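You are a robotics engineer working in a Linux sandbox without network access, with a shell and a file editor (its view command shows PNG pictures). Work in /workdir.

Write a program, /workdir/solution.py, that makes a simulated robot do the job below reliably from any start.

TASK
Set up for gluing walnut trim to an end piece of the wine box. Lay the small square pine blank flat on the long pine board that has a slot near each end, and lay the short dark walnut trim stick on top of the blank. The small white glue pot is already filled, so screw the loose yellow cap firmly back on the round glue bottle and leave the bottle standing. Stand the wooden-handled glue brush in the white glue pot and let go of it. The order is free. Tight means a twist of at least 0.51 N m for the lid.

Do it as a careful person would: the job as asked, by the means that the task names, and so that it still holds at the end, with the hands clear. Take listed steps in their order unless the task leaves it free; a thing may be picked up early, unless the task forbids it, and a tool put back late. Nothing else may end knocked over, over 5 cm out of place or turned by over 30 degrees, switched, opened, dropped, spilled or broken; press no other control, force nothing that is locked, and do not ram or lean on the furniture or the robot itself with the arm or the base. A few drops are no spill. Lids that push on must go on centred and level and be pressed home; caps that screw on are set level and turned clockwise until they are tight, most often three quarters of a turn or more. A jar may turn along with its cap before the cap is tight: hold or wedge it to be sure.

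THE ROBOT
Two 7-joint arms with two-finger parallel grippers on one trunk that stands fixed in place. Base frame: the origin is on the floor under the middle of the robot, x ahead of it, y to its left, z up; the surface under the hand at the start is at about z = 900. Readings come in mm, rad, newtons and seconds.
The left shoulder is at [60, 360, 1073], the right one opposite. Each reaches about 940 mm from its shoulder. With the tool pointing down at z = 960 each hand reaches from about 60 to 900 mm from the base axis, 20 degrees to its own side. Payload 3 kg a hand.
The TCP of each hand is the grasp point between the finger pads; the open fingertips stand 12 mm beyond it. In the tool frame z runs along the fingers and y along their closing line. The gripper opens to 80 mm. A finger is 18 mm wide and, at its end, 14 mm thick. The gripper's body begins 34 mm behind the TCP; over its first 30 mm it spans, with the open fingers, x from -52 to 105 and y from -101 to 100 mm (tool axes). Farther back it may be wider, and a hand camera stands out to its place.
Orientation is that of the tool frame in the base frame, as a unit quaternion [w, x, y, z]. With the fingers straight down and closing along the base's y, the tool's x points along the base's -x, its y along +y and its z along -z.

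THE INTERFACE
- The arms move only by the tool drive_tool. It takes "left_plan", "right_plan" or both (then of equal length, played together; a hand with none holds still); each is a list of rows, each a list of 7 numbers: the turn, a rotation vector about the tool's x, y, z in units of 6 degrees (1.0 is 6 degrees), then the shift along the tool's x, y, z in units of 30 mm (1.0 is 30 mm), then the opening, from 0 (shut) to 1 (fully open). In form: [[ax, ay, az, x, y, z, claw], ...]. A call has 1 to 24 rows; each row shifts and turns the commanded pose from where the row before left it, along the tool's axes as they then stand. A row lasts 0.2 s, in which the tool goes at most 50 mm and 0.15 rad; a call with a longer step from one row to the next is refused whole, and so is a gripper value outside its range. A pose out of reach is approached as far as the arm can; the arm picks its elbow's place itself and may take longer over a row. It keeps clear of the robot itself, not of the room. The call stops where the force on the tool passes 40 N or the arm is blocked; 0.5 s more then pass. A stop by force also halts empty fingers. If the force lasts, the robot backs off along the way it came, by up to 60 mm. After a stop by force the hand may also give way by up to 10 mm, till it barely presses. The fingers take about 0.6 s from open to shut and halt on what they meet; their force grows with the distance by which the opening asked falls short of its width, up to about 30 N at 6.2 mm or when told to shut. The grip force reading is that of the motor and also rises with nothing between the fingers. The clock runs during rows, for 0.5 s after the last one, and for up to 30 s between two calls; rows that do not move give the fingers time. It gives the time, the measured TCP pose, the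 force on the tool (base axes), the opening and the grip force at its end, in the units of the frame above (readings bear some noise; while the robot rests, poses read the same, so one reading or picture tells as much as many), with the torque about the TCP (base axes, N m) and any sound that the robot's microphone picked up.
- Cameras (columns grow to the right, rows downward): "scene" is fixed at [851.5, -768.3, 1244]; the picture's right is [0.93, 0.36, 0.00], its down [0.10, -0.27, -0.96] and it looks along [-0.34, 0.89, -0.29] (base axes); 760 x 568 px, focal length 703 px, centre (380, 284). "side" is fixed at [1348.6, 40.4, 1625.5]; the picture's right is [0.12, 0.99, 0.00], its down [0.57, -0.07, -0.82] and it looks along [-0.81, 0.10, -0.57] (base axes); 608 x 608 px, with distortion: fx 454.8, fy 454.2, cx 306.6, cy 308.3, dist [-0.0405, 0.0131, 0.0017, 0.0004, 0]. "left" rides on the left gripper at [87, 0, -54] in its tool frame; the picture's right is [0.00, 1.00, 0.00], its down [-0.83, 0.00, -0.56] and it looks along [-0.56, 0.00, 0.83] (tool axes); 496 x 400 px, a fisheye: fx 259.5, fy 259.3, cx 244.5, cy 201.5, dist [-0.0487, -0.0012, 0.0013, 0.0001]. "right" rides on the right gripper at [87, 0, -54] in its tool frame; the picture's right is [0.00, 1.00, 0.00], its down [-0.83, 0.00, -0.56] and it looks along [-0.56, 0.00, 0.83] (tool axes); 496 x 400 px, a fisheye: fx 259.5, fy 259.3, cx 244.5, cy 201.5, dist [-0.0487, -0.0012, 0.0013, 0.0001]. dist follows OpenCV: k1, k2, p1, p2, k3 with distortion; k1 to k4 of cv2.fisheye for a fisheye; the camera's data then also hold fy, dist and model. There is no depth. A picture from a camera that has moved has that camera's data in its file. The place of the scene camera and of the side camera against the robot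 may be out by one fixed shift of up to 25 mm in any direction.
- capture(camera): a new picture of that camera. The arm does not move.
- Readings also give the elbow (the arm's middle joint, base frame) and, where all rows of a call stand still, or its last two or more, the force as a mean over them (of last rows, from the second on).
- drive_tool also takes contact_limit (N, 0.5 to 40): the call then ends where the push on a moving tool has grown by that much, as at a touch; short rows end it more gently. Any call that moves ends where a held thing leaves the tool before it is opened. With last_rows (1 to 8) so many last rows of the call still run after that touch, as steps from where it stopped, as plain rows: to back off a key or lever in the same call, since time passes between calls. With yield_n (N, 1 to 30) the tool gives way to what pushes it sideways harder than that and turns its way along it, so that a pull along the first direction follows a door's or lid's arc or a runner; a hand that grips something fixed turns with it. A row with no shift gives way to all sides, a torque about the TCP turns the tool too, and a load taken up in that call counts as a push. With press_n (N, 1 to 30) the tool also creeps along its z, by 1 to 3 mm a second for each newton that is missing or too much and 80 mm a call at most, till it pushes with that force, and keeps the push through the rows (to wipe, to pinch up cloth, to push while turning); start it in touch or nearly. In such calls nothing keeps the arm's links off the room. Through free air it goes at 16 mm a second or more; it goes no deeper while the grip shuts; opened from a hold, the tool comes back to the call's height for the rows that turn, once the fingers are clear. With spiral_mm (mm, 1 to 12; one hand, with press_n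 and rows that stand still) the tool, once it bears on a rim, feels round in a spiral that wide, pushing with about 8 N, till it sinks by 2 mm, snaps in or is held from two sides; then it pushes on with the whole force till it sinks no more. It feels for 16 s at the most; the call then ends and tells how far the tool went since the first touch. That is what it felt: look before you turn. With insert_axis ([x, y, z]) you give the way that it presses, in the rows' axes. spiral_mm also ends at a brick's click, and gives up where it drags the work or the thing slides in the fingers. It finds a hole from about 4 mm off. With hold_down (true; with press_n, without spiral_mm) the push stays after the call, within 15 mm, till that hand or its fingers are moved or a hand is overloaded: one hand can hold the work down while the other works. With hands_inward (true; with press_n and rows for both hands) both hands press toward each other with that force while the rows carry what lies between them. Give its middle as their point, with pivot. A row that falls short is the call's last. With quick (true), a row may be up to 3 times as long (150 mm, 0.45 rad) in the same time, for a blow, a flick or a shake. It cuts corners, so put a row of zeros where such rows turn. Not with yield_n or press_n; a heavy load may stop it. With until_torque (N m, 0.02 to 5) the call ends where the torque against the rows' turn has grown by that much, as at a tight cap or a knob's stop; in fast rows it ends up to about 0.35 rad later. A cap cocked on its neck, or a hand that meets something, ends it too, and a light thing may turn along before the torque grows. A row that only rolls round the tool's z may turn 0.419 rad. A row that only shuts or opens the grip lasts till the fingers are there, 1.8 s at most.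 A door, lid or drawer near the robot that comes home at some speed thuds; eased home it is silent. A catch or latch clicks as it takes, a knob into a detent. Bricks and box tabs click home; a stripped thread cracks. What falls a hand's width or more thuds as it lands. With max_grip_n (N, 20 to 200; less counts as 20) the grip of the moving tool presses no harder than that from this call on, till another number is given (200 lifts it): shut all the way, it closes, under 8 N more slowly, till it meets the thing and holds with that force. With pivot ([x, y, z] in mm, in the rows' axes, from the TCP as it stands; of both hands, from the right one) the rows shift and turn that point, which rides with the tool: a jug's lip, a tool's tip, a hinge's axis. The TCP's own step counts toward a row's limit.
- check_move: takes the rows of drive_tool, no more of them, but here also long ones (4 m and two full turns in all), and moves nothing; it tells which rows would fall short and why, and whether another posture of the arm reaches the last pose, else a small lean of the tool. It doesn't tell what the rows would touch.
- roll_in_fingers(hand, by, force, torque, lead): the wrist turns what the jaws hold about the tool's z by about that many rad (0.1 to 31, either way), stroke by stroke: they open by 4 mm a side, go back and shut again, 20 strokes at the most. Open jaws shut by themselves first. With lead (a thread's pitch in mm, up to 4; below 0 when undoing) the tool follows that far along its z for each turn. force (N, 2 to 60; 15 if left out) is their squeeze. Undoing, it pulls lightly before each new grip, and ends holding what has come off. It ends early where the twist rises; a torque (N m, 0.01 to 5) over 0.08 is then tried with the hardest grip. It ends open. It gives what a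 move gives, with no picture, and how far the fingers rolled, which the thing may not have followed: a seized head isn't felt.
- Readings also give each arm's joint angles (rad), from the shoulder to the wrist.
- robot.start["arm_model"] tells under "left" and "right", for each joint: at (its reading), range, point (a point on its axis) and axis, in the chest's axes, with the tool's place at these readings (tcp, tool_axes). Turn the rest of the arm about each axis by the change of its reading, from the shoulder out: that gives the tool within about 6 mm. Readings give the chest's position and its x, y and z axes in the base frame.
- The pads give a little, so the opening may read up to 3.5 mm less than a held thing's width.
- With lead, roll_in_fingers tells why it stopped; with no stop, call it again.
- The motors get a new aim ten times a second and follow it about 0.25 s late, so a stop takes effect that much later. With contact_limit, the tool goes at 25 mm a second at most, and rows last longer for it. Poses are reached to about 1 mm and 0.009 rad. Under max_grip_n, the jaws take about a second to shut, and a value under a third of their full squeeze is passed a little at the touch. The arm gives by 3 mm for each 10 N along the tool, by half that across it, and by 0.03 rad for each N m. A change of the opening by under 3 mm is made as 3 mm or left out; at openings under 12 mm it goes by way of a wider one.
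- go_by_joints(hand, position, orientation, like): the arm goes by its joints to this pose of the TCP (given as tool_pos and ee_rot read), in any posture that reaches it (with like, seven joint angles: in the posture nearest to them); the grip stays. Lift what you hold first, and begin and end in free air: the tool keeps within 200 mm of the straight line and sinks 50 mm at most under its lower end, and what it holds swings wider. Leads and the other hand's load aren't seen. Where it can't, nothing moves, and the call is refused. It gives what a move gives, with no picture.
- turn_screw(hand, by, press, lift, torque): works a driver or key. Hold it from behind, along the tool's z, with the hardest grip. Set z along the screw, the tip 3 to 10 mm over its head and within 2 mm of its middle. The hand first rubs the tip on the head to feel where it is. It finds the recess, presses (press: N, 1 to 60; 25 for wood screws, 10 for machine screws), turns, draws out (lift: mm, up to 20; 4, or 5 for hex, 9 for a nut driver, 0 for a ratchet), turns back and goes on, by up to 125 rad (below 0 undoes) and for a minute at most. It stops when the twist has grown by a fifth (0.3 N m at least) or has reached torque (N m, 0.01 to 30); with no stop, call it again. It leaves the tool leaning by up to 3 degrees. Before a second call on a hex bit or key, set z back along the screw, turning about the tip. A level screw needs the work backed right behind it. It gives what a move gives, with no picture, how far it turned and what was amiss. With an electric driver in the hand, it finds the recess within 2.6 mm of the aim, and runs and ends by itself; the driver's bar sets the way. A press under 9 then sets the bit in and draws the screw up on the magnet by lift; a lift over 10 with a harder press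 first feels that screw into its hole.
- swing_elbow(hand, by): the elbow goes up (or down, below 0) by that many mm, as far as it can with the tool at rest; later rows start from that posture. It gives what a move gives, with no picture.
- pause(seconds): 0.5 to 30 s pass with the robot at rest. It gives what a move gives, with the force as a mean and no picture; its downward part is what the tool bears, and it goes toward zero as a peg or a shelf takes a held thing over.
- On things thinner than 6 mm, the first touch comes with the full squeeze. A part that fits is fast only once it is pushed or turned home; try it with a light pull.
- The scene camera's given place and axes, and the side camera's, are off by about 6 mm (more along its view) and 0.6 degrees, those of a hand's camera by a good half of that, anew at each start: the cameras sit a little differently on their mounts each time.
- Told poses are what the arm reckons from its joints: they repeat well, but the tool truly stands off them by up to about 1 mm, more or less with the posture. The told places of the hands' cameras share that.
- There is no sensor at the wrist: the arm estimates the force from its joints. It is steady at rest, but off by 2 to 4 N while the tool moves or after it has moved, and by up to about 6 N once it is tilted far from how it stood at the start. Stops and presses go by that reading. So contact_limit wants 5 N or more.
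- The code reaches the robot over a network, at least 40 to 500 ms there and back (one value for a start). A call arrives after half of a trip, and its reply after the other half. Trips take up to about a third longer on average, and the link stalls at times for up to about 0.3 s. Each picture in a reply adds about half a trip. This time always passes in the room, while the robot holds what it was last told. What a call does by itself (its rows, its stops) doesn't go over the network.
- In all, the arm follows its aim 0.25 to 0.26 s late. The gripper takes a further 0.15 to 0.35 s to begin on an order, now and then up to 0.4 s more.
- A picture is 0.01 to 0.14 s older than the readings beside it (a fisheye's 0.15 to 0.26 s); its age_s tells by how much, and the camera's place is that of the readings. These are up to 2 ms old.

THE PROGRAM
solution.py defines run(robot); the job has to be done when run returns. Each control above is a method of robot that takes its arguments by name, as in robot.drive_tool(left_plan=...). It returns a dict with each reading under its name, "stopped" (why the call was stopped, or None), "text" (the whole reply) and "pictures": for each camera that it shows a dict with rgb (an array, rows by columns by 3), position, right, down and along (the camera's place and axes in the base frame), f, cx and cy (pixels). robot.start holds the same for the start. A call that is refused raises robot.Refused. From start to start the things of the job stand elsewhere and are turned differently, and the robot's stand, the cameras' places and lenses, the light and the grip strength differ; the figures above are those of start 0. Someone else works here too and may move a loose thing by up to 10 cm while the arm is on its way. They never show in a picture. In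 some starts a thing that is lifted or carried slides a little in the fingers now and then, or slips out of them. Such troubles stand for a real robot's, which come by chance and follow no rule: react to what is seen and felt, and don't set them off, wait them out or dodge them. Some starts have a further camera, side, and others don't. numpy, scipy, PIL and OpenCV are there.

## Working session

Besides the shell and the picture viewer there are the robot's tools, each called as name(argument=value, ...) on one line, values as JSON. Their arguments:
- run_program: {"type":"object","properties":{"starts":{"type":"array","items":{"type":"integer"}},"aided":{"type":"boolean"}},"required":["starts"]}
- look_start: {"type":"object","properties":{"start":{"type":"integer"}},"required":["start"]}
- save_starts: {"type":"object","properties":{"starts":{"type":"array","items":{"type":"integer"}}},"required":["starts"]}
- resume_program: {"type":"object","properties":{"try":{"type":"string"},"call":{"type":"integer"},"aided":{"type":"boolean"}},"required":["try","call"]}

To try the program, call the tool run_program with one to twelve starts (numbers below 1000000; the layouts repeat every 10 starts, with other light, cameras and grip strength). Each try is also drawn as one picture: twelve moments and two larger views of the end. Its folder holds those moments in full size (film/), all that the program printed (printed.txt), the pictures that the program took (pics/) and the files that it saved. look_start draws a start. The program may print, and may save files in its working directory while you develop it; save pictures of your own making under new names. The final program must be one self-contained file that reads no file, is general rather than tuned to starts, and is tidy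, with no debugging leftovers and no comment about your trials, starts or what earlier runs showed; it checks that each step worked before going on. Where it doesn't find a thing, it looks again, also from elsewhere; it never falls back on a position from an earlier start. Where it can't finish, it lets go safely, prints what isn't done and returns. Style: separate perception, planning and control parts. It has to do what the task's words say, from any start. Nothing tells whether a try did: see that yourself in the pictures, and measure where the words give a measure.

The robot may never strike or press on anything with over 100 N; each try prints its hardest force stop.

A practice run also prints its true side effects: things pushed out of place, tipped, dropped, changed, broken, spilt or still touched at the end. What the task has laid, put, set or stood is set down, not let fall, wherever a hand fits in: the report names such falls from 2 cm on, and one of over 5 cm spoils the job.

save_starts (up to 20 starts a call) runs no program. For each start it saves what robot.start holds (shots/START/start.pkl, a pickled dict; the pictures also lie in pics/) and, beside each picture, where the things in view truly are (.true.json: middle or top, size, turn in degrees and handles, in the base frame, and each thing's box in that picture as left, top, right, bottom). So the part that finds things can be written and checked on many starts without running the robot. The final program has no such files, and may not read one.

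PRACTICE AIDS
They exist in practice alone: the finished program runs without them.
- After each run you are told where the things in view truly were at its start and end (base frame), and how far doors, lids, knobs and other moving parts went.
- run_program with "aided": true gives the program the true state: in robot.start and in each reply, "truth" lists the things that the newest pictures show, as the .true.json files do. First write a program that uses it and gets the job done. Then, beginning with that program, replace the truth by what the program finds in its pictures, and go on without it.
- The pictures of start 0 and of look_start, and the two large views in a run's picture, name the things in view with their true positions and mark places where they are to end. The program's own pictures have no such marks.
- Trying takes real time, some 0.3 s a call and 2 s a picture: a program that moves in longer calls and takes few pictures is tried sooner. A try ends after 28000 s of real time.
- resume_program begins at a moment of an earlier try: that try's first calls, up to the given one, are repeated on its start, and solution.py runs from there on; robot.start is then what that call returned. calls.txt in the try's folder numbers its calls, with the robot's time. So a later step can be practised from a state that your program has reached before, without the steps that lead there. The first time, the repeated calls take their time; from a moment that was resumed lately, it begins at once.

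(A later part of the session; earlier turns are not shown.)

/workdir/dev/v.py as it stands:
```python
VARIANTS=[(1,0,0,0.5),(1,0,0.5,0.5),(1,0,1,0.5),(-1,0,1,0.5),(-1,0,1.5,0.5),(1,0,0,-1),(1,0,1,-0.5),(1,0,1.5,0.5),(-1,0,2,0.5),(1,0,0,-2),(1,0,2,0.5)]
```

```bash
cd /workdir/dev; cat p9_job.py; cat dbg.py
```

```text
# ---------------------------------------------------------------- the job: its steps

ATTEMPTS = 6
DRAG_FORCE, SHORT_DRAG = 12.0, 60.0
TIGHT, FIRM = 0.51, 0.68


@dataclass(frozen=True)
class Step:
    """A part of the job: the things that it needs, how to do it, whether it is done and whether it may begin."""
    what: str
    names: tuple
    do: Callable
    done: Callable
    ready: Callable = lambda: True


class Job(Watcher):
    def __init__(self, robot):
        super().__init__(robot)
        self.bottle_first, self.bottle_home, self.twist = True, None, 0.0

    def take(self, name, plans):
        """Grips a thing from above."""
        plan = self.approach(plans, name)
        self.rig.jaws(plan.hand, plan.stops["grip"].opening)
        self.go(plan, "above", pace=STEADY, within=1.5)
        self.watch(plan.hand, roughly=name)
        self.go(plan, "grip", pace=SLOW, within=0.8)
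        self.grip(plan.hand, name, WIDTHS[self.things[name].name])
        return plan

    def transfer(self, name, plans, onto=None):
        """Picks a thing up and sets it down."""
        plan = self.take(name, plans)
        self.go(plan, "lift", "via", "over", pace=CAREFUL)
        self.watch(plan.hand, roughly=onto, load=plan.stops["over"].load)
        plan = self.renewed(plan, "over")
        self.rig.lower(plan.hand, plan["set"])
        self.release(plan.hand, plan.stops["away"].opening)
        frame = plan["set"] @ plan["grip"].inverse() @ self.things[name].frame
        self.things[name] = Thing(self.things[name].name, frame.p, bearing(frame.R[:, 0]))
        self.go(plan, "away", pace=STEADY, within=10)
        self.withdraw(plan.hand)

    def make_room(self, find_plan, names):
        """Gives what `find_plan` finds; if need be, one of the named things is moved first so that it finds something."""
        if found := find_plan():
            return found
        for name in (name for name in names if name in self.things and self.things[name].name in WIDTHS):
            swings = (0, 60, -60, 120, -120) if name == "brush" else (0,)
            for place, swing in itertools.islice(itertools.product(self.ways.spare_places(name), swings), 40):
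                place = replace(place, yaw=place.yaw + swing)
                turns = (0, 40, -40, 80, -80) if name in ROUND else (0,)
                moves = self.ways.moves(name, [(partial(replace, place, yaw=place.yaw + by), abs(by) / 100) for by in turns])
                with self.space.supposing(**{name: place}):
                    found = find_plan()
                if found and self.best(moves):
                    if name == "bottle":
                        self.bottle_home = self.bottle_home or self.things[name]
                    self.transfer(name, self.feasible(moves))
                    return found
        raise Impasse("there is no room to work")

    def holdings(self, cappings):
        """The ways to hold the bottle that leave the other hand one of the `cappings`, the best pair first."""
        holders = [hand for hand in HANDS if self.best(cappings(other(hand)))]
        found = []
        for hold in itertools.islice(self.feasible(self.ways.bottle_holdings(holders)), 24):
            links, hand = np.split(self.planner.body(hold.hand, hold.postures["grip"]), [-len(HAND_HULL)])
            with self.space.supposing(holder=Balls(hand)):
                capping = self.best(cappings(other(hold.hand)), bodies={hold.hand: links})
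            if capping:
                found.append(replace(hold, cost=hold.cost + capping.cost))
            if len(found) == 8 or found and found[-1].cost < hold.cost + 1:
                break
        return sorted(found, key=lambda hold: hold.cost)

    def hold_bottle(self, cappings):
        """Holds the bottle with one hand and tells which hand is free."""
        hold = self.approach(self.holdings(cappings), "bottle")
        self.go(hold, "front", pace=STEADY, within=2)
        self.go(hold, "grip", pace=SLOW, within=1.2)
        self.grip(hold.hand, "bottle", SIZES["bottle"][0])
        self.things["holder"] = Balls(self.body(hold.hand)[-len(HAND_HULL):])
        return other(hold.hand)

    def bottle_handy(self):
        """Whether one hand can hold the bottle while the other turns a cap on it."""
        with self.space.supposing(cap=None):
            return bool(self.holdings(self.ways.regrips))

    def cap_bottle(self):
        self.make_room(self.bottle_handy, ("bottle",))
        if "cap" in self.things:
            self.make_room(lambda: self.holdings(self.ways.cappings), ("cap",))
            plan = self.seat_cap(self.hold_bottle(self.ways.cappings))
        else:
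            plan = self.approach(self.feasible(self.ways.regrips(self.hold_bottle(self.ways.regrips))), "bottle")
            self.go(plan, "over", pace=STEADY, within=1.0)
        self.twist = self.screw(plan)
        self.let_go()
        self.check_bottle()

    def seat_cap(self, hand):
        """Fetches the cap and sets it level on the neck."""
        plan = self.take("cap", self.feasible(self.ways.cappings(hand)))
        self.go(plan, "lift", "near", pace=CAREFUL)
        self.watch(hand, "bottle", load=plan.stops["near"].load)
        plan = self.renewed(plan, "near")
        self.go(plan, "over", pace=STEADY, within=0.6)
        self.rig.drive(hand, self.rig.pose(hand).line_to(plan["seat"].raised(15), 3, 1), contact_limit=10)
        for spiral in ({}, {"spiral_mm": 5}, {"spiral_mm": 8}):
            self.rig.press(hand, 8, 8, **spiral)
            if self.rig.pose(hand).p[2] < plan["seat"].p[2] + 9.5:
                del self.held[hand], self.things["cap"]
                self.things["bottle"] = replace(self.things["bottle"], name="capped bottle")
                return plan
        raise Trouble("the cap does not go over the neck")

    def screw(self, plan):
        """Turns the seated cap clockwise, stroke by stroke, until it is tight; gives the twist reached."""
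        hand, twists = plan.hand, [0.0]
        start = Pose(at_height(self.rig.pose(hand).p, plan["seat"].p[2] - 1), plan["seat"].R)
        for _ in range(7):
            self.rig.jaws(hand, 52)
            self.rig.move(hand, start, STEADY, 1.2)
            if self.rig.jaws(hand, 0) < WIDTHS["cap"] - 4:
                raise Trouble("the cap is not on the neck")
            pose = self.rig.pose(hand)
            if self.rig.drive(hand, pose.line_to(pose.swung(UP, 15 - STROKE), 1, 4), press_n=8, until_torque=0.45):
                twists.append(self.rig.tighten(hand, FIRM))
            if max(twists) >= FIRM or len(twists) > 3:
                break
        self.rig.jaws(hand, 60)
        return max(twists)

    def check_bottle(self):
        """Looks whether the bottle has its cap on, and finds the cap if not."""
        self.inspect("bottle")
        bottle = self.things["bottle"]
        if "bottle" in self.missing and bottle.name == "capped bottle":
            self.things.update(bottle=replace(bottle, name="bottle"), cap=Thing("cap", bottle.foot))
            self.twist = 0.0
            self.inspect("bottle", "cap")

    def return_bottle(self):
        home = self.bottle_home
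        places = [(partial(replace, self.things["bottle"], foot=home.foot, yaw=home.yaw + by), abs(by) / 20) for by in (0, -15, 15)]
        self.transfer("bottle", self.feasible(self.ways.moves("bottle", places)))
        self.inspect("bottle")
        if np.linalg.norm(self.things["bottle"].foot - home.foot) < 25:
            self.bottle_home = None

    def drag(self, plans):
        """Slides the blank. It lags behind the fingers, so only a short drag is taken right up to the bench's edge."""
        plan = self.approach(self.feasible(plans), "blank")
        hand, goal = plan.hand, plan.draft.args[1]
        self.rig.jaws(hand, plan.stops["touch"].opening)
        self.go(plan, "above", pace=STEADY, within=1.5)
        self.watch(hand, roughly="blank")
        self.rig.drive(hand, self.rig.pose(hand).line_to(plan["touch"].raised(4), 4, 1), contact_limit=12)
        self.rig.press(hand, DRAG_FORCE)
        sunk = plan["touch"].p[2] - self.rig.pose(hand).p[2]
        if sunk > 10:
            raise Trouble("the fingers have missed the blank")
        way = ["clear", "via", "short"] + ["end"] * (plan["touch"].gap(plan["end"])[0] < SHORT_DRAG)
        self.rig.slide(hand, [plan[name].raised(-sunk) for name in way], DRAG_FORCE)
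        frame = self.rig.pose(hand) @ plan["end"].inverse() @ goal.frame
        self.things["blank"] = Thing("blank", at_height(frame.p, goal.foot[2]), bearing(frame.R[:, 0]))
        self.rig.move(hand, self.rig.pose(hand).raised(25), SLOW, 12)
        self.rig.jaws(hand, 80)
        self.rig.move(hand, self.rig.pose(hand).raised(75), within=15)
        found = self.remeasure(hand, "blank")
        self.withdraw(hand)
        if not found:
            self.inspect("blank")

    def edge_place(self):
        """The place at the bench's edge that the blank is best dragged to, to be laid from there."""
        found = []
        for taking in itertools.islice(self.feasible(self.ways.edge_takings()), 60):
            hand, place, side, roll = taking.draft.args
            with self.space.supposing(blank=place):
                laying = self.best(self.ways.blank_layings([hand], [side], [roll]))
            dragging = laying and self.best(self.ways.blank_drags(place))
            if dragging:
                found.append((taking.cost + laying.cost + dragging.cost, place))
            if len(found) == 8:
                break
        return min(found, key=lambda entry: entry[0])[1] if found else None

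    def lay_blank(self):
        """The blank is too wide for the jaws, so it is slid over the bench's edge and taken by its faces."""
        for _ in range(7):
            blank, board = self.things["blank"], self.things["board"]
            centring = self.ways.blank_drags(Thing("blank", board.top, blank.yaw + wrap(board.yaw - blank.yaw, 90)))
            if "blank" in self.missing or self.lies_on("blank", "board", 14, 8):
                return
            if not blank.level:
                self.drag(self.ways.levelling_drags())
            elif blank.foot[2] > BENCH + 2:
                if self.blank_laid() and not self.best(centring):
                    return
                self.drag(centring)
                self.inspect("board", "blank")
            elif self.best(self.ways.blank_layings()):
                self.lift_blank()
            else:
                self.drag(self.ways.blank_drags(self.make_room(self.edge_place, ("trim", "cap", "brush", "bottle"))))

    def lift_blank(self):
        plan = self.approach(self.feasible(self.ways.blank_layings()), "blank", measure=False)
        self.rig.jaws(plan.hand, plan.stops["grip"].opening)
        self.go(plan, "front", pace=STEADY, within=1.5)
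        self.go(plan, "grip", pace=4, within=1.0)
        self.grip(plan.hand, "blank", WIDTHS["blank"])
        self.go(plan, "lift", "tipping", "tipped", pace=STEADY)
        self.go(plan, "via", "over", pace=CAREFUL)
        self.watch(plan.hand, roughly="board", load=plan.stops["over"].load)
        plan = self.renewed(plan, "over")
        self.rig.lower(plan.hand, plan["set"])
        self.release(plan.hand, 45)
        self.rig.jaws(plan.hand, 80)
        self.things["blank"] = Thing("blank", self.things["board"].top, self.things["board"].yaw)
        self.go(plan, "steep", pace=8, within=1.5)
        self.go(plan, "low", "out", pace=3, within=1.5)
        self.go(plan, "away", pace=STEADY)
        self.withdraw(plan.hand)
        self.inspect("board", "blank")

    def lay_trim(self):
        self.make_room(lambda: self.best(self.ways.trim_layings()), ("trim", "bottle"))
        self.transfer("trim", self.feasible(self.ways.trim_layings()), onto="blank")
        self.inspect("blank", "trim")

    def stand_brush(self):
        self.make_room(lambda: self.best(self.ways.brush_standings()), ("brush", "bottle"))
        plan = self.take("brush", self.feasible(self.ways.brush_standings()))
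        hand, axis = plan.hand, plan["grip"].R.T @ heading(self.things["brush"].yaw)
        dip = -np.degrees(np.arcsin((self.rig.pose(hand).R @ axis)[2]))
        as_gripped = self.rig.look(hand).pose.inverse() @ self.things["brush"].frame
        self.go(plan, "lift", "turning", "turned", pace=CAREFUL)
        self.watch(hand, roughly="pot", load=plan.stops["turned"].load)
        plan = self.renewed(plan, "turned")
        self.go(plan, "tipped", "near", pace=CAREFUL)
        plan = self.righted(plan, as_gripped)
        self.go(plan, "over", pace=STEADY, within=1.0)
        upright = plan["set"].swung(np.cross(UP, -plan["set"].R[:, 2]), dip)
        rim = SIZES["pot"][2] - POT_FLOOR
        floor = self.rig.touch_down(hand, upright, [rim + 4, rim - 3], np.arange(10.5, -5, -1.0))
        if floor is None or floor > 9:
            raise Trouble("the brush does not come down on the pot's floor")
        self.rig.move(hand, upright.raised(floor + 1.2), SLOW, 0.6)
        self.rig.ease_open(hand)
        self.release(hand, plan.stops["away"].opening)
        self.things["brush"] = Thing("upright brush", self.things["pot"].foot + UP * POT_FLOOR)
        self.go(plan, "away", pace=8)
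        self.withdraw(plan.hand)
        self.check_brush()

    def righted(self, plan, as_gripped):
        """The plan for standing the brush, allowing for how far it is seen to have turned in the fingers."""
        hand, grip, *way = plan.draft.args
        if grip.yaw == 0 and abs(self.rig.width(hand) - WIDTHS["brush"]) < 2:
            view = self.rig.look(hand)
            angle = droop(view, view.pose @ as_gripped, grip.along)
            if abs(angle) > 1.3:
                draft = partial(self.ways.standing, hand, replace(grip, lean=grip.lean - angle), *way)
                return self.renewed(replace(plan, draft=draft), "near")
        return plan

    def check_brush(self):
        """Looks whether the brush stands in the pot, and finds it if not."""
        pot = self.things["pot"]
        if sum(handle_shows(view, pot) for view in self.views_round(pot.top)) < 2:
            self.things["brush"] = Thing("brush", pot.foot)
            self.inspect("pot", "brush")

    def put_back(self, hand):
        """Takes what the hand carries back the way it came."""
        trail = self.trails[hand]
        while len(trail) > 1:
            self.rig.move(hand, trail.pop(), STEADY, 10)
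        self.rig.lower(hand, trail[0])

    def let_go(self):
        """Puts back what is still carried and takes the hands clear, the one that holds the bottle last."""
        for hand in sorted(HANDS, key=lambda hand: self.held.get(hand) == "bottle"):
            name = self.held.get(hand)
            if name and self.rig.jaws(hand, 0, 4) < 4:
                self.things[name] = Thing(self.things[name].name, at_height(self.rig.pose(hand).carry([0, 0, 20]), BENCH))
            elif name:
                self.put_back(hand)
            if self.rig.claws[hand] == 0:
                self.release(hand, self.openings[hand])
            if not self.held:
                self.things.pop("holder", None)
            self.withdraw(hand)
            if self.held:
                self.rest(hand)

    def clear_up(self):
        for _ in range(4):
            with suppress(Trouble):
                return self.let_go()

    def lies_on(self, name, base, along, across):
        offset = self.things[base].frame.local(self.things[name].foot) - UP * SIZES[base][2]
        return self.things[name].level and bool((np.abs(offset) < [along, across, 2]).all())

    def blank_laid(self):
        return self.lies_on("blank", "board", 30, 16)

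    def steps(self):
        """The brush comes last, as it is the easiest to upset; a bottle that has to be carried waits for a clear bench."""
        bottle = [Step("screwing the cap tight", ("bottle", "cap"), self.cap_bottle, lambda: self.twist >= TIGHT),
                  Step("putting the bottle back", ("bottle",), self.return_bottle, lambda: self.bottle_home is None)]
        wood = [Step("laying the blank on the board", ("board", "blank"), self.lay_blank, self.blank_laid),
                Step("laying the trim on the blank", ("board", "blank", "trim"), self.lay_trim,
                     partial(self.lies_on, "trim", "blank", 15, 15), self.blank_laid)]
        brush = [Step("standing the brush in the pot", ("pot", "brush"), self.stand_brush,
                      lambda: self.things["brush"].name == "upright brush")]
        return (bottle + wood if self.bottle_first else wood + bottle) + brush

    def is_done(self, step):
        return not self.missing.intersection(step.names) and step.done()

    def is_due(self, step):
        return not self.missing.intersection(step.names) and not step.done() and step.ready()

    def check(self, names):
        """Looks again at the named things."""
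        due = [name for name in names if name in self.things]
        if "bottle" in due:
            self.check_bottle()
        if "brush" in due and self.things["brush"].name == "upright brush":
            self.check_brush()
        due = [name for name in due if name != "bottle" and self.things[name].name in OUTLINES]
        while due:
            together = [name for name in due if np.linalg.norm(self.things[name].foot - self.things[due[0]].foot) < 100]
            self.inspect(*together)
            due = [name for name in due if name not in together]

    def attempt(self, step):
        """Tries a step until it is done, clearing up and looking again after any trouble."""
        troubled = False
        for count in range(ATTEMPTS):
            self.planner.whim = 0.5 * max(count - 1, 0)
            try:
                if troubled:
                    self.check(step.names)
                troubled = False
                if not self.is_due(step):
                    break
                step.do()
            except Trouble as trouble:
                print(f"While {step.what}: {trouble}.")
                troubled = True
                self.clear_up()
                if isinstance(trouble, Impasse):
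                    break
            if self.held:
                raise Trouble("a hand cannot be freed")
        self.planner.whim = 0.0

    def work(self):
        self.survey()
        self.bottle_first = "bottle" in self.missing or self.bottle_handy()
        for _ in range(3):
            for step in self.steps():
                self.attempt(step)
            self.check(THINGS)
            if not any(map(self.is_due, self.steps())):
                return


def run(robot):
    job = Job(robot)
    try:
        job.work()
    except Trouble as trouble:
        print(f"Stopped: {trouble}.")
        job.clear_up()
    for name in sorted(job.missing):
        print(f"The {name} is not to be seen.")
    for step in job.steps():
        if not job.is_done(step):
            print(f"Not done: {step.what}.")
import pickle as _pk, time as _tm, traceback as _tb
_NAMES=dict(blank='square pine blank',board='slotted pine board',trim='short walnut trim',bottle='round glue bottle',cap='lid',brush='glue brush',pot='glue pot')
_run=run
GUARD=4200
INJECT={}
def run(robot):
    np.set_printoptions(precision=1,suppress=True,linewidth=170)
    log=open('log.txt','w'); truth={}; inh={}; pics=[]; S={}; t0=_tm.time()
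    def L(*a): print(f"{S['job'].rig.readings['t']:6.1f}" if 'job' in S else '',*a,file=log,flush=True)
    def wrapm(cls,name,before=None,after=None):
        f=getattr(cls,name)
        def g(self,*a,**k):
            if before: before(self,*a,**k)
            try: r=f(self,*a,**k)
            except Trouble as e:
                if not getattr(e,'told',0): e.told=1; L('!! TROUBLE in',name,e,'pic',len(pics)-1,'call',S['n'])
                raise
            if after: after(self,r,*a,**k)
            return r
        setattr(cls,name,g)
    def called(rig,r,c,**a):
        S['n']=S.get('n',0)+1
        for x in r.get('truth') or []:
            for k,v in _NAMES.items():
                if x['name']==v and 'centre' in x:
                    o=truth.get(k); j=S.get('job'); h=next((h for h,n in j.held.items() if n==k),None) if j else None
                    if h and k!='bottle' or h and 'holder' not in j.things:
                        P=rig.pose(h); rel=P.local(np.array(x['centre'],float)); 
                        ax=np.degrees(np.arccos(np.clip(P.R[2]@inh[k][1],-1,1)))-x['tilt'] if k in inh else 0
                        if k not in inh: inh[k]=[rel,P.R[2].copy(),0]
                        elif np.linalg.norm(rel-inh[k][0])>2.2 or abs(ax-inh[k][2])>1.5: L('   INHAND',k,'moved',rel-inh[k][0],'tilt off %.1f'%ax,x['centre'],x['yaw'],x['tilt']); inh[k][0]=rel; inh[k][2]=ax
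                    else:
                        was=inh.pop(k,None)
                        if o and (was or np.linalg.norm(np.subtract(o['centre'],x['centre']))>2.5 or abs(o['tilt']-x['tilt'])>1): L('   truth',k,x['centre'],x['yaw'],x['tilt'])
                    truth[k]=x
        if c=='capture':
            j=S['job']; pics.append((a['camera'],r['pictures'][a['camera']],rig.width(a['camera']),dict(truth),rig.readings['t'],{k:(t.name,t.foot,t.yaw,t.tilt) for k,t in j.things.items() if k in THINGS}))
        if r.get('stopped'): L('   stopped:',r['stopped'][:150])
        if 'hear' in r['text'] or 'sound' in r['text'].lower(): L('   text:',r['text'][-200:].replace('\n',' '))
    def guard(*a,**k):
        if _tm.time()-t0>GUARD: raise RuntimeError('time guard')
    wrapm(Rig,'call',before=guard,after=called); wrapm(Planner,'follow',before=guard)
    wrapm(Rig,'swing',after=lambda g,r,h,p,q:r or L('  swing refused',h,g.posture(h).round(2).tolist(),q.round(2).tolist(),g.pose(h).p,p.p,g.pose(other(h)).p))
    def st(rig,h): return f"p={rig.pose(h).p} w={rig.width(h)} F={rig.readings[h+'_ft_force']}"
    def err(j,k):
        t=j.things[k]; s=f"{k} {t.foot} {t.yaw:.0f} s{t.score:.2f}"+('' if t.level else f' tilt {np.array(t.tilt)}')
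        if k in truth: s+=f" err {(t.foot-truth[k]['centre'])[:2]} {wrap(t.yaw-truth[k]['yaw'],180) if k not in ROUND else 0:.0f}"
        return s
    def d(p): return 'NONE' if p is None else f"{p.hand} c{p.cost:.1f} "+getattr(getattr(p.draft,'func',None),'__name__','')+' '+' '.join(str((a.yaw,a.lean,a.opening,a.along)) if isinstance(a,Grip) else f'{a:.0f}' if isinstance(a,(int,float)) else '' for a in p.draft.args[1:])
    wrapm(Job,'__init__',after=lambda j,r,*a:S.update(job=j))
    def surveyed(j,r):
        S['survey']=len(pics); L('survey',len(pics),'views, real',round(_tm.time()-t0),'call',S['n'],j.space.bench.front.p,[m.p for m in j.rig.mounts.values()])
        for k in j.things: L('  ',err(j,k))
    wrapm(Job,'survey',after=surveyed)
    for n in ('cap_bottle','check','return_bottle','lay_blank','lay_trim','stand_brush','let_go','transfer','drag','inspect','sweep','check_brush','seat_cap','screw'):
        if hasattr(Job,n): wrapm(Job,n,before=lambda j,*a,n=n,**k:L('==',n,[x for x in a if isinstance(x,str)],'call',S['n'],'pic',len(pics),'real',round(_tm.time()-t0)))
    wrapm(Job,'inspect',after=lambda j,r,*a,**k:[L('  ',err(j,n),'MISSING' if n in j.missing else '') for n in a])
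    wrapm(Job,'begin',after=lambda j,r,*a,**k:(r is None or len(r.stops)>2) and L('  begin',d(r)))
    wrapm(Job,'onward',after=lambda j,r,p,a:r is None and L('  onward fails',a,d(p),j.rig.posture(p.hand).round(2),p.postures[a].round(2)))
    wrapm(Job,'travel',after=lambda j,r,h,g:r or L('  no route',h))
    def watched(j,r,h,exactly=None,*a,**k):
        if exactly: L('  watch pic',len(pics)-1,err(j,exactly))
        for n,(_,foot,*_) in pics[-1][5].items():
            if np.linalg.norm(j.things[n].foot-foot)>6: L('  NOTED pic',len(pics)-1,err(j,n))
    wrapm(Job,'watch',after=watched)
    wrapm(Job,'go',after=lambda j,r,p,*n,**k:len(p.stops)>3 and L('  at',n[-1],st(j.rig,p.hand)))
    wrapm(Job,'grip',after=lambda j,r,h,n,w:L('  grip',n,j.rig.width(h),j.rig.readings[h+'_grasp_force']))
    wrapm(Rig,'press',after=lambda g,r,h,*a,**k:L('  press',k,st(g,h)))
    wrapm(Rig,'slide',after=lambda g,r,h,*a:L('  slid',r,st(g,h)))
    wrapm(Rig,'lower',after=lambda g,r,h,p:L('  lowered %.1f'%(g.pose(h).p[2]-p.p[2]),st(g,h)))
    wrapm(Job,'remeasure',after=lambda j,r,h,n:L('  remeasure pic',len(pics)-1,r,err(j,n)))
    wrapm(Rig,'touch_down',after=lambda g,r,h,p,*a:L('  touch',r and round(r,1),'gap',np.array(g.pose(h).gap(p)).round(2).tolist()))
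    wrapm(Job,'righted',after=lambda j,r,p,a:L('  righted pic',len(pics)-1,'%.1f'%(p.draft.args[1].lean-r.draft.args[1].lean)))
    wrapm(Rig,'ease_open',before=lambda g,h:L('  ease',st(g,h),truth.get('brush')),after=lambda g,r,h:L('  eased',truth.get('brush')))
    wrapm(Rig,'twist',after=lambda g,r,h,*a:L('  twist %.2f'%r,'yaw %.0f'%bearing(g.pose(h).R[:,0]),st(g,h)))
    rng=np.random.default_rng(int(abs(robot.start['left_tool_pos'][0]*10+robot.start['right_tool_pos'][1]*1000))); due={k:int(rng.integers(*n)) for k,n in INJECT.items()}
    _go=Job.go
    def go(j,p,*names,**k):
        for n in names:
            t=j.held.get(p.hand)
            if t in due and n in ('lift','tipping','tipped','via','over','near','turning','turned'):
                due[t]-=1
                if due[t]<0:
                    del due[t]; way=j.rig.pose(p.hand).line_to(p[n],10,4); j.rig.drive(p.hand,way[:rng.integers(len(way))+1])
                    L('!! INJECT drop',t,'towards',n,j.rig.pose(p.hand).p); j.rig.jaws(p.hand,j.rig.width(p.hand)+(40 if t=='blank' else 6),3); j.rig.jaws(p.hand,0); raise Trouble('injected drop')
            _go(j,p,n,**k)
    if INJECT: Job.go=go
    try: _run(robot)
    except Exception: L(_tb.format_exc()); print(_tb.format_exc()[-700:])
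    j=S['job']; b=j.space.bench
    L('end real',round(_tm.time()-t0),'twist',j.twist)
    _pk.dump(dict(start={k:v for k,v in robot.start.items() if k!='pictures'},pics=pics,n=S.get('survey'),mounts={h:(m.p,m.R) for h,m in j.rig.mounts.items()},
        bench=b and (b.front.p,b.front.R,b.grid.origin,b.grid.cell,b.grid.shape,b.bare,b.heights,b.plain)),open('state.pkl','wb'))
```

```bash
cd /workdir/runs; for s in 81 82 83 84 85 86 87 88 89; do echo "=== $s"; grep -n -A14 "INJECT drop cap" 043_start$s/log.txt | grep -E "INJECT|truth cap|  cap " | cut -c1-170; done
```

```text
=== 81
23: 373.9 !! INJECT drop cap towards lift [ 399.9  -23.2 1103.4]
28- 381.5    truth cap [406.0, -33.0, 910.0] -12.0 180
34- 456.3    cap [406.2 -30.5 900. ] 0 s0.94 err [0.2 2.5] 0 
=== 82
110: 999.2 !! INJECT drop cap towards lift [ 228.3  692.2 1005.6]
115-1007.7    truth cap [166.0, 727.0, 910.0] 164.0 180
121-1078.0    cap [166.  727.5 900. ] 0 s1.00 err [0.  0.5] 0 
=== 83
26: 354.4 !! INJECT drop cap towards over [ 580.9   85.5 1104.2]
31- 362.1    truth cap [621.0, 68.0, 910.0] -143.0 180
38- 442.5    cap [620.7  66.9 900. ] 0 s0.89 err [-0.3 -1.1] 0 
=== 84
18: 349.6 !! INJECT drop cap towards via [ 595.4  254.9 1106.4]
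23- 356.6    truth cap [595.0, 256.0, 910.0] -86.0 0
28- 396.6    cap [594.9 254.3 900. ] 0 s1.00 err [-0.1 -1.7] 0 
=== 85
24: 383.4 !! INJECT drop cap towards near [ 642.9  116.9 1123.1]
29- 391.0    truth cap [643.0, 116.0, 910.0] -91.0 0
35- 459.1    cap [642.4 117.3 900. ] 0 s1.00 err [-0.6  1.3] 0 
=== 86
19: 341.7 !! INJECT drop cap towards over [ 614.    89.8 1027. ]
24- 349.3    truth cap [661.0, 121.0, 910.0] -40.0 180
29- 405.0    cap [662.4 121.  900. ] 0 s1.00 err [1.4 0. ] 0 
=== 87
23: 344.2 !! INJECT drop cap towards lift [ 650.4  246.3 1103.7]
28- 351.6    truth cap [644.0, 212.0, 910.0] 88.0 180
34- 418.1    cap [643.6 211.1 900. ] 0 s1.00 err [-0.4 -0.9] 0 
=== 88
23: 430.7 !! INJECT drop cap towards lift [ 631.4  110.5 1005.5]
28- 439.6    truth cap [634.0, 107.0, 910.0] -90.0 0
34- 524.4    cap [633.7 107.2 900. ] 0 s1.00 err [-0.3  0.2] 0 
=== 89
23: 404.2 !! INJECT drop cap towards lift [ 649.5  118.8 1123.4]
28- 412.1    truth cap [656.0, 120.0, 910.0] -90.0 0
34- 486.7    cap [656.4 118.9 900. ] 0 s1.00 err [ 0.4 -1.1] 0 
```

```bash
cd /workdir/runs; for s in 84 89; do echo "=== $s"; awk '/== stand_brush/{f=1} f' 043_start$s/log.txt | cut -c1-230 | head -50; done
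```

```text
=== 84
1208.9 == stand_brush [] call 699 pic 99 real 1412
1208.9 == transfer ['brush'] call 699 pic 99 real 1419
1224.3   begin left c2.0 moving  (0, 30, 36.0, 0) 
1227.8   at hover p=[481.5 295.4 981. ] w=79.7 F=[-1.9, 1.9, 1.5]
1229.0   watch pic 100 brush [493.3 331.  900. ] 253 s1.00 err [ 1.3 -2. ] 0
1232.4   at above p=[488.7 317.3 942.7] w=36.5 F=[-1.5, 0.5, 3.3]
1236.6   at grip p=[492.6 331.1 916.3] w=36.5 F=[0.6, 1.4, 0.4]
1237.8   grip brush 13.0 36.7
1238.9   at lift p=[493.1 331.2 930.7] w=13.0 F=[0.8, 1.9, -1.7]
1240.3   at via p=[498.6 255.8 930.4] w=13.0 F=[-0.1, 2.1, -0.4]
1241.9   at over p=[504.9 179.7 929.7] w=13.0 F=[-1.0, 4.4, 0.4]
1246.0   lowered 0.3 p=[505.2 180.3 916.7] w=13.0 F=[-2.1, 3.6, 2.0]
1248.4    truth brush [506.0, 182.0, 905.0] -107.0 0
1249.9   at away p=[497.2 155.2 959.8] w=36.0 F=[-0.2, 3.0, -0.4]
1260.1   begin left c1.7 standing (0, -10, 36.0, -50) 260 110 0
1264.2   at hover p=[522.6 240.8 989.6] w=79.9 F=[-2.1, 0.1, 1.5]
1265.3   watch pic 104 brush [507.2 181.9 900. ] -107 s1.00 err [ 1.2 -0.1] -0
1268.3   at above p=[523.7 234.5 944.2] w=35.5 F=[-0.7, 1.0, 0.5]
1271.7   at grip p=[521.4 229.8 915.2] w=35.5 F=[-1.7, 1.5, 1.1]
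1272.9   grip brush 13.2 37.0
1276.1   at lift p=[ 522.3  229.5 1035.2] w=13.2 F=[-2.0, -0.2, -0.4]
1277.4   at turning p=[ 577.3  234.  1068.1] w=13.2 F=[-2.8, 1.1, -0.4]
1278.8    INHAND brush moved [ 1.6 -0.1  4.3] tilt off -4.2 [621.0, 181.0, 1080.0] -100.0 49
1278.8   at turned p=[ 626.2  206.3 1124.3] w=13.2 F=[-2.1, 3.3, 0.4]
1282.7   at tipped p=[ 677.7  143.5 1120.4] w=13.2 F=[0.2, 3.6, 0.9]
1284.1   at near p=[ 737.7  130.3 1089. ] w=13.2 F=[0.8, 4.1, 2.7]
1285.2   righted pic 108 4.7
1287.9    INHAND brush moved [-1.6  1.1  1.3] tilt off -4.5 [752.0, 207.0, 1037.0] -83.0 90
1288.7   at over p=[ 749.9  198.6 1088.6] w=13.2 F=[-1.6, 2.1, 1.9]
1318.1   touch 3.6 gap [3.64, 0.36]
1321.5   ease p=[ 750.3  198.5 1038.4] w=13.2 F=[0.0, 3.4, 1.9] {'name': 'glue brush', 'centre': [752.0, 208.0, 985.0], 'size': [160.0, 19.0, 11.0], 'yaw': -163.0, 'tilt': 90, 'foot_top_z': [905.0, 1066.0]}
1324.5    INHAND brush moved [-2.4 -0.7 -0.7] tilt off -4.4 [752.0, 207.0, 984.0] 170.0 90
1326.4   eased {'name': 'glue brush', 'centre': [751.0, 208.0, 984.0], 'size': [160.0, 19.0, 11.0], 'yaw': 173.0, 'tilt': 90, 'foot_top_z': [904.0, 1065.0]}
1327.4    INHAND brush moved [ 3.  -1.2 11.6] tilt off 4.6 [753.0, 219.0, 984.0] -100.0 81
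1328.7    truth brush [764.0, 278.0, 933.0] -101.0 20
1330.9   at away p=[ 739.7  140.9 1048.8] w=44.2 F=[0.4, 3.5, 1.3]
1335.5 == check_brush [] call 791 pic 109 real 1513
1351.7 == inspect ['pot', 'brush'] call 803 pic 112 real 1526
1373.8    pot [753.  208.4 900. ] 0 s0.91 err [-0.  -1.6] 0 
1373.8    brush [763.9 273.4 927.1] 258 s1.00 tilt [  0. -20.] err [-0.1 -4.6] -1 
1373.8 == stand_brush [] call 816 pic 115 real 1595
1373.8 !! TROUBLE in stand_brush there is no room to work pic 114 call 816
1373.8 == let_go [] call 816 pic 115 real 2289
1405.7 == check [] call 818 pic 115 real 2300
1405.7 == inspect ['bottle'] call 818 pic 115 real 2300
1426.8    bottle [626.3 336.7 900. ] 0 s0.99 err [ 0.3 -1.3] 0 
1426.8 == inspect ['board', 'trim', 'blank'] call 832 pic 118 real 2314
1452.1    board [656.  -40.9 900. ] 92 s0.88 err [ 1.  -0.9] -0 
1452.1    trim [662.  -42.4 936. ] 2 s1.00 err [-0.  -0.4] 0 
1452.1    blank [661.7 -41.2 918. ] 92 s0.99 err [ 0.7 -0.2] 0 
=== 89
1201.5 == stand_brush [] call 624 pic 93 real 1309
1214.2   begin left c1.1 standing (0, 0, 36.0, -50) 100
1218.0   at hover p=[539.6 395.2 988.6] w=79.8 F=[1.8, -2.4, 1.8]
1219.3   watch pic 94 brush [583.  371.3 900. ] 330 s1.00 err [-0.   0.3] 0
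1222.7   at above p=[539.6 396.3 943.2] w=36.5 F=[0.7, -4.3, 1.9]
1228.5   at grip p=[539.6 395.9 913.5] w=36.5 F=[0.5, -4.5, 1.5]
1230.1   grip brush 13.1 39.0
1232.9   at lift p=[539.2 396.4 938. ] w=13.1 F=[1.6, -2.1, 0.6]
1235.9   at turning p=[593.6 183.7 976.9] w=13.1 F=[1.7, 0.1, 2.0]
1238.5   at turned p=[ 756.7   94.2 1040.8] w=13.1 F=[1.3, -2.8, 0.3]
1242.0   at tipped p=[ 786.1   85.9 1080.6] w=13.1 F=[1.6, -2.6, 0.4]
1243.5   at near p=[ 826.7   34.4 1086.9] w=13.1 F=[3.1, -3.7, 0.9]
1244.8   righted pic 98 0.0
1247.2   at over p=[ 838.9  -36.  1088.4] w=13.1 F=[4.1, -2.5, -1.0]
1289.7   touch -0.8 gap [0.91, 0.14]
1293.6   ease p=[ 838.9  -37.2 1033.9] w=13.1 F=[3.1, -4.2, 0.0] {'name': 'glue brush', 'centre': [840.0, -46.0, 985.0], 'size': [160.0, 19.0, 11.0], 'yaw': 2.0, 'tilt': 90, 'foot_top_z': [905.0, 1065.0]}
1296.7    INHAND brush moved [-50.5   2.2  67.2] tilt off 68.5 [850.0, -110.0, 934.0] 99.0 21
1298.7   eased {'name': 'glue brush', 'centre': [850.0, -110.0, 934.0], 'size': [160.0, 19.0, 11.0], 'yaw': 99.0, 'tilt': 21, 'foot_top_z': [900.0, 967.0]}
1301.2    truth brush [850.0, -110.0, 934.0] 99.0 21
1303.7   at away p=[ 828.1   23.  1033.8] w=44.1 F=[0.6, -2.6, 1.1]
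1309.0 == check_brush [] call 699 pic 99 real 1386
1337.3 == inspect ['pot', 'brush'] call 714 pic 102 real 1401
1355.2    pot [841.7 -45.2 900. ] 0 s0.89 err [ 0.7 -2.2] 0 
1355.2    brush [ 850.9 -107.1  931.4] 99 s1.00 tilt [  0. -23.] err [0.9 2.9] -0 
1355.2 == stand_brush [] call 725 pic 105 real 1443
1355.2 !! TROUBLE in stand_brush there is no room to work pic 104 call 725
1355.2 == let_go [] call 725 pic 105 real 1772
1387.5 == check [] call 727 pic 105 real 1785
1387.5 == inspect ['bottle'] call 727 pic 105 real 1785
1415.9    bottle [556.9  50.8 900. ] 0 s1.00 err [ 0.9 -1.2] 0 
1415.9 == inspect ['board', 'trim', 'blank'] call 744 pic 108 real 1802
1438.8    board [ 731.3 -172.4  900. ] 90 s0.89 err [ 1.3 -1.4] -0 
1438.8    trim [ 735.4 -172.4  936. ] 180 s0.99 err [ 0.4 -1.4] -0 
1438.8    blank [ 734.5 -172.7  918. ] 90 s0.88 err [ 2.5 -1.7] 0 
1438.8 == inspect ['pot', 'brush'] call 758 pic 111 real 1822
1461.3    pot [841.6 -44.9 900. ] 0 s0.86 err [ 0.6 -1.9] 0 
1461.3    brush [ 850.3 -108.4  927.1] 100 s1.00 tilt [  0. -20.] err [0.3 1.6] 1 
1461.3 == stand_brush [] call 770 pic 114 real 1886
1461.3 !! TROUBLE in stand_brush there is no room to work pic 113 call 770
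1461.3 == let_go [] call 770 pic 114 real 2276
1494.4 == check [] call 772 pic 114 real 2289
1494.4 == inspect ['bottle'] call 772 pic 114 real 2289
1523.2    bottle [557.1  50.8 900. ] 0 s1.00 err [ 1.1 -1.2] 0 
1523.2 == inspect ['board', 'trim', 'blank'] call 789 pic 117 real 2305
1550.6    board [ 730.4 -172.3  900. ] 90 s0.87 err [ 0.4 -1.3] 0 
1550.6    trim [ 735.6 -172.1  936. ] 180 s0.99 err [ 0.6 -1.1] -0 
1550.6    blank [ 734.6 -172.3  918. ] 90 s0.89 err [ 2.6 -1.3] 0 
1550.6 == inspect ['pot', 'brush'] call 805 pic 120 real 2323
1573.2    pot [841.6 -45.  900. ] 0 s0.84 err [ 0.6 -2. ] 0 
1573.2    brush [ 850.3 -108.4  927.1] 99 s1.00 tilt [  0. -20.] err [0.3 1.6] 0 
```

```bash
cd /workdir/runs; grep -h "stopped:" 0[1-4]*/log.txt | sed 's/^ *[0-9.]* *//' | sed 's/[0-9.]\+/N/g' | cut -c1-110 | sort | uniq -c | sort -rn | head -20; ls -d 0*/ | wc -l; grep -l -i "left the\|slipped\|leaves\|no longer" 0*/log.txt 0*/printed.txt 2>/dev/null | head -30
```

```text
    112 stopped: stopped in row N (left hand): the torque grew by the amount asked; the commanded pose is now the meas
     12 stopped: stopped in row N (left hand): the held thing left the tool; the commanded pose is now the measured on
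      8 !! TROUBLE in go the left hand was stopped: stopped in row N (left hand): the held thing left the tool; the co
      5 stopped: stopped in row N (left hand): the force on the tool passed its limit at N N (the readings are from af
      4 stopped: stopped in row N (left hand): it sank and bears again, or is held from two sides; the commanded pose 
      4 !! TROUBLE in lower the left hand was stopped: stopped in row N (left hand): the held thing left the tool; the
      3 stopped: stopped in row N (right hand): the force on the tool passed its limit at N N (the readings are from a
      2 stopped: stopped in row N (right hand): the torque grew by the amount asked; the commanded pose is now the mea
      2 stopped: stopped in row N (right hand): the held thing left the tool; the commanded pose is now the measured o
      2 stopped: stopped in row N (left hand): the force on the tool changed by as much as was asked; the commanded po
      2 !! TROUBLE in go the right hand was stopped: stopped in row N (right hand): the held thing left the tool; the 
      1 !! TROUBLE in let_go the left hand was stopped: stopped in row N (left hand): the force on the tool passed its
      1 !! TROUBLE in go the right hand was stopped: stopped in row N (right hand): the force on the tool passed its l
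      1 !! TROUBLE in go the right hand was stopped: stopped in row N (left hand): the force on the tool passed its li
      1 !! TROUBLE in go the left hand was stopped: stopped in row N (left hand): the force on the tool passed its lim
122
023_start30/log.txt
024_start42/log.txt
024_start48/log.txt
043_start83/log.txt
043_start85/log.txt
043_start86/log.txt
023_start30/printed.txt
024_start42/printed.txt
024_start48/printed.txt
041_start61/printed.txt
041_start63/printed.txt
041_start65/printed.txt
041_start66/printed.txt
041_start72/printed.txt
043_start83/printed.txt
043_start85/printed.txt
043_start86/printed.txt
```

```bash
cd /workdir/dev; cat fj.py st.py why.py /tmp/v.py lib.py; sed -n 20,60p ../runs/043_start81/log.txt | cut -c1-200
```

```text
"""offline Job on a saved layout (no robot)"""
from data import *
from st import St, crop, edge_scores
class Fake:
    Refused=RuntimeError
    def __init__(s,start): s.start=start
def job_of(start,bench,things):
    J=Job(Fake(start)); J.planner.space=Space(bench,things); J.missing=set()
    for h in HANDS: J.rig.readings[h+'_joint angles']=J.rests[h]
    def transfer(name,plans,onto=None):
        p=next(plans); fr=p["set"]@p["grip"].inverse()@J.things[name].frame
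        J.things[name]=replace(J.things[name],foot=fr.p,yaw=bearing(fr.R[:,0])); print('   moved',name,fr.p,d(p),flush=True)
    J.transfer=transfer
    return J
def layout(i):
    st,pics,n=pickle.load(open(RUNS[i],'rb')); T=truths(pics[-1][3]); f=f'/tmp/bench{i}.pkl'
    b=pickle.load(open(f,'rb')) if os.path.exists(f) else bench_of(i,load(i)[1])
    return job_of(st,b,T)
def from_run(run,i=None):
    s=St(run); i=s.n if i is None else i; K=s.known(min(i,len(s.pics)-1))
    for k in THINGS:
        if k not in K and i==s.n: K[k]=s.truth(i-1,k)
    return job_of(s.start,s.bench,K)
def d(p): return 'NONE' if p is None else f"{p.hand} c{p.cost:.1f} "+' '.join(str((a.yaw,a.lean,a.opening,a.along)) if isinstance(a,Grip) else f'{a:.0f}' if isinstance(a,(int,float)) else '' for a in p.draft.args[1:])
from lib import *
import pickle
class St:
    """state of a dbg run: views, truth, bench"""
    def __init__(s,run):
        S=s.S=pickle.load(open(f'/workdir/runs/{run}/state.pkl','rb'))
        s.mounts={h:Pose(*m) for h,m in S['mounts'].items()}; s.n=S['n']; s.pics=S['pics']; s.start=S['start']
        b=S['bench']; s._b=b; s.run=run; s._bench=None
    @property
    def bench(s):
        if s._bench is None:
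            b=s._b; g=Grid(b[2],b[3],b[4]); f=f'/workdir/runs/{s.run}/plain.npy'
            if len(b)>7: plain=b[7]
            elif os.path.exists(f): plain=np.load(f)
            else:
                plain=ndimage.morphological_gradient(np.nan_to_num(blend([s.view(i) for i in range(s.n) if s.pics[i][1]['position'][2]>1290][:40],g.points(BENCH),LIGHT),nan=-9),3)<0.22; np.save(f,plain)
            s._bench=Bench(Pose(b[0],b[1]),g,b[5],b[6],plain)
        return s._bench
    def view(s,i): p=s.pics[i]; return View(p[0],p[1],p[2],s.mounts)
    def known(s,i): return {k:Thing(*v) for k,v in s.pics[i][5].items()}
    def truth(s,i,k,name=None):
        t=s.pics[i][3][k]; c=np.array(t['centre'],float); name=name or k
        return Thing(name,c-UP*SIZES[k][2]/2,t['yaw'])
    def planner(s,i):
        chest=Pose(np.array(s.start["chest position"],float),np.array(s.start["chest axes"],float).T)
        P=Planner({h:Arm(s.start['arm_model'][h],chest) for h in HANDS}); P.space=Space(s.bench,s.known(i)); return P
def crop(v,p,r=70,k=4,cue=None):
    u=v.project(np.array([p]))[0]; im=v.rgb if cue is None else np.dstack([np.clip(v.cues[cue]/CUE_SCALE*255,0,255)]*3)
    return cv2.resize(cv2.getRectSubPix(np.ascontiguousarray(im,np.float32),(2*r,2*r),tuple(map(float,u))),None,fx=k,fy=k,interpolation=cv2.INTER_CUBIC)
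def edge_scores(views,t):
    return np.array([np.nanmean(np.clip(p[:,0]-p[:,1],-.5,1)) if np.isfinite(p).any() else np.nan for p in profiles(views,t,np.array([-2.2,2.2]))]).round(2).tolist()
from fj import *
from collections import Counter
def blame(P,pts,rad,touch=()):
    g={'clutter':(P.space.to_clutter(pts)-rad).min(),'bench':(P.space.to_bench(pts)-rad).min()}
    g|={n:(t.distance(pts)-rad).min() for n,t in P.space.things.items() if n not in touch}
    return g
def why(J,plans,bodies=None,limit=500,detours=False,each=False):
    P=J.planner; C=Counter(); rng=np.random.default_rng(0); plans=list(plans)
    bodies={h:P.body(h,J.rests[h]) for h in HANDS}|(bodies or {})
    if detours: plans+=[Plan(p.hand,partial(p.draft,*a)) for p in plans for a,_ in p.detours]
    if len(plans)>limit: plans=[plans[k] for k in rng.choice(len(plans),limit,replace=False)]
    for plan in plans:
        stops=plan.draft(); arm=P.arms[plan.hand]
        if not stops: C['nodraft']+=1; continue
        far=[n for n,s in stops.items() if np.linalg.norm(s.pose.backed(207).p-arm.shoulder)>=810]
        if far: C[plan.hand[0]+' far '+far[0]]+=1; continue
        legs=[];prev=None;bad=None
        for n,s in stops.items():
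            leg=prev.line_to(s.pose,30,12) if prev else [s.pose]; prev=s.pose; legs+=[(n,x) for x in leg]
            hb=hand_balls(s.opening); g=blame(P,placed(hb,*stacked(leg)),hb[:,3],s.touching)
            if len(s.load): g|={'L'+k:v for k,v in blame(P,placed(s.load,*stacked(leg)),0,s.touching).items() if k!='bench'}
            k=min(g,key=g.get)
            if g[k]<0: bad=f'{plan.hand[0]} {n} hits {k}'; break
        if not bad:
          q=arm.postures(legs[0][1]); oth=bodies[other(plan.hand)]
          if not len(q): bad=plan.hand[0]+' no IK first'
          else:
           for j,(n,x) in enumerate(legs):
            now,e=arm.solve(np.tile(x.p,(len(q),1)),np.tile(x.R,(len(q),1,1)),q,3)
            ok=(e<3)&(arm.slack(now)>0.15)
            if not ok.any():
                b=e.argmin(); sl=np.minimum(now[b]-arm.low,arm.high-now[b]); bad=f'{plan.hand[0]} {n} IK '+(f'q{sl.argmin()+1}' if sl.min()<0.15 else 'reach'); break
            now=now[ok]; r=P.arm_room(plan.hand,now,oth)
            if r.max()<0:
                c=arm.link_centres(*arm.frames(now[r.argmax()][None]))[0]; m=arm.links>=3; g=blame(P,c[m],arm.balls[m,3]); k=min(g,key=g.get)
                bad=f'{plan.hand[0]} {n} arm {k if g[k]<12 else "self"}'; break
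            q=now[r>0]
        C[bad or plan.hand[0]+' OK']+=1
        if each: print('     ',d(plan),bad)
    print('   ',dict(C.most_common(14)),'OK',C['l OK'],C['r OK'])
import sys; sys.path.insert(0,'/workdir/dev')
from st import *
ims=[]; C={}
for a in sys.argv[2:]:
    r,i=a.split(':'); r=r if '_' in r else f'023_start{r}'; s=C.setdefault(r,None) or St(r); C[r]=s; i=int(i); v=s.view(i); im=v.rgb.astype(np.float32)
    im[v.clear==0]*=.75
    for k,t in s.known(i).items():
        if t.name in OUTLINES:
            for e in OUTLINES[t.name]:
                for u in v.project(t.frame.carry(e.points)):
                    if abs(u).max()<1000: cv2.circle(im,tuple(int(x) for x in u),1,(255,0,0),-1)
    cv2.putText(im,a,(5,390),0,.5,(0,255,0)); ims.append(im)
save('/tmp/a.png',ims,int(sys.argv[1]))
import os,glob,pickle,time,sys
_d=os.path.dirname(os.path.abspath(__file__))
for _f in sorted(glob.glob(_d+'/p[0-9]*.py')): exec(compile(open(_f).read(),_f,'exec'))
np.set_printoptions(precision=1,suppress=True,linewidth=170)
def save(name,ims,n=3,k=1):
    ims=[np.clip(i,0,255).astype(np.uint8) for i in ims]; ims=[np.dstack([i]*3) if i.ndim==2 else i[:,:,::-1] for i in ims]
    H=max(i.shape[0] for i in ims); W=max(i.shape[1] for i in ims)
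    ims=[cv2.copyMakeBorder(np.ascontiguousarray(i),0,H-i.shape[0]+3,0,W-i.shape[1]+3,0) for i in ims]
    while len(ims)%n: ims.append(ims[0]*0)
    im=np.vstack([np.hstack(ims[i:i+n]) for i in range(0,len(ims),n)])
    cv2.imwrite(name,cv2.resize(im,None,fx=k,fy=k,interpolation=cv2.INTER_AREA if k<1 else cv2.INTER_LINEAR))
 364.0   at above p=[399.8 -22.9 947.3] w=60.0 F=[0.5, 0.5, 0.0]
 367.5   at grip p=[399.8 -22.2 916.9] w=60.0 F=[1.1, 0.0, -0.1]
 369.2   grip cap 38.8 37.3
 373.9 !! INJECT drop cap towards lift [ 399.9  -23.2 1103.4]
 375.7    INHAND cap moved [ -0.8  11.  186.8] tilt off -179.4 [406.0, -33.0, 910.0] -12.0 180
 375.7    text:  [66.1, -356.2, 1400.0] right joints allow a turn about the tool's z of: [5.061, -0.698] chest position: [0.0, -0.2, 1072.9] chest axes: [[1.0, 0.0, 0.0], [0.0, 1.0, 0.0], [0.0, 0.0, 1
 377.0 !! TROUBLE in seat_cap injected drop pic 35 call 192
 377.0 == let_go [] call 192 pic 36 real 746
 381.5    truth cap [406.0, -33.0, 910.0] -12.0 180
 394.8   lowered 0.0 p=[449.4  74.8 987.4] w=55.9 F=[0.2, 2.2, 1.9]
 402.4 == check [] call 209 pic 36 real 762
 402.4 == inspect ['bottle'] call 209 pic 36 real 762
 431.8    bottle [448.8  71.1 900. ] 0 s1.00 err [-0.2  0.1] 0 
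 431.8 == inspect ['cap'] call 227 pic 39 real 777
 456.3    cap [406.2 -30.5 900. ] 0 s0.94 err [0.2 2.5] 0 
 456.3 == cap_bottle [] call 243 pic 42 real 790
 489.2   begin left c4.3 holding 270 78
 492.7   at hover p=[ 448.3  133.7 1089.8] w=79.8 F=[-2.2, 1.2, 2.7]
 493.9   watch pic 43 bottle [449.3  72.5 900. ] 0 s0.94 err [0.3 1.5] 0
 497.0   at front p=[449.8 119.6 978.6] w=79.8 F=[0.2, 0.6, 4.6]
 499.4   at grip p=[449.   76.3 977.9] w=79.8 F=[-1.4, 1.2, 3.7]
 501.5   grip bottle 55.9 37.7
 501.5 == seat_cap ['right'] call 256 pic 44 real 852
 509.0   begin right c3.4 capping (210, 0, 60, 0) 210
 512.5   at hover p=[366.  -53.1 992.2] w=79.8 F=[-0.3, 0.2, -0.3]
 513.6   watch pic 45 cap [405.7 -33.4 900. ] 0 s1.00 err [-0.3 -0.4] 0
 516.9   at above p=[405.9 -34.  946.8] w=59.7 F=[1.4, -0.7, -0.2]
 520.3   at grip p=[405.5 -33.1 917.2] w=59.7 F=[3.0, 1.0, 0.4]
 522.2   grip cap 38.8 37.9
 524.9   at lift p=[ 405.8  -34.4 1123. ] w=38.8 F=[1.2, 0.4, -1.7]
 526.3    INHAND cap moved [-0.4 -0.7 -0.3] tilt off -179.6 [407.0, 49.0, 1117.0] -12.0 180
 526.3   at near p=[ 406.5   48.1 1123.7] w=38.8 F=[1.1, 0.8, 1.9]
 527.5   watch pic 47 bottle [447.9  70.6 900. ] 0 s1.00 err [-0.1 -0.4] 0
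 530.8   at over p=[ 447.6   70.5 1095.8] w=38.8 F=[2.1, -0.1, 0.6]
 534.6   press {} p=[ 448.5   70.8 1084.9] w=38.8 F=[1.5, -1.1, 8.3]
 551.5   press {'spiral_mm': 5} p=[ 453.4   68.4 1085.2] w=38.8 F=[3.6, 5.2, 9.4]
 568.3   press {'spiral_mm': 8} p=[ 459.8   66.9 1085.1] w=38.8 F=[0.9, 3.5, 8.6]
 568.3 !! TROUBLE in seat_cap the cap does not go over the neck pic 47 call 279
 568.3 == let_go [] call 279 pic 48 real 923
 579.6   lowered -0.2 p=[405.1 -32.8 917. ] w=38.8 F=[1.2, -0.9, 0.8]
 582.2    truth cap [406.0, -32.0, 910.0] -12.0 180
```

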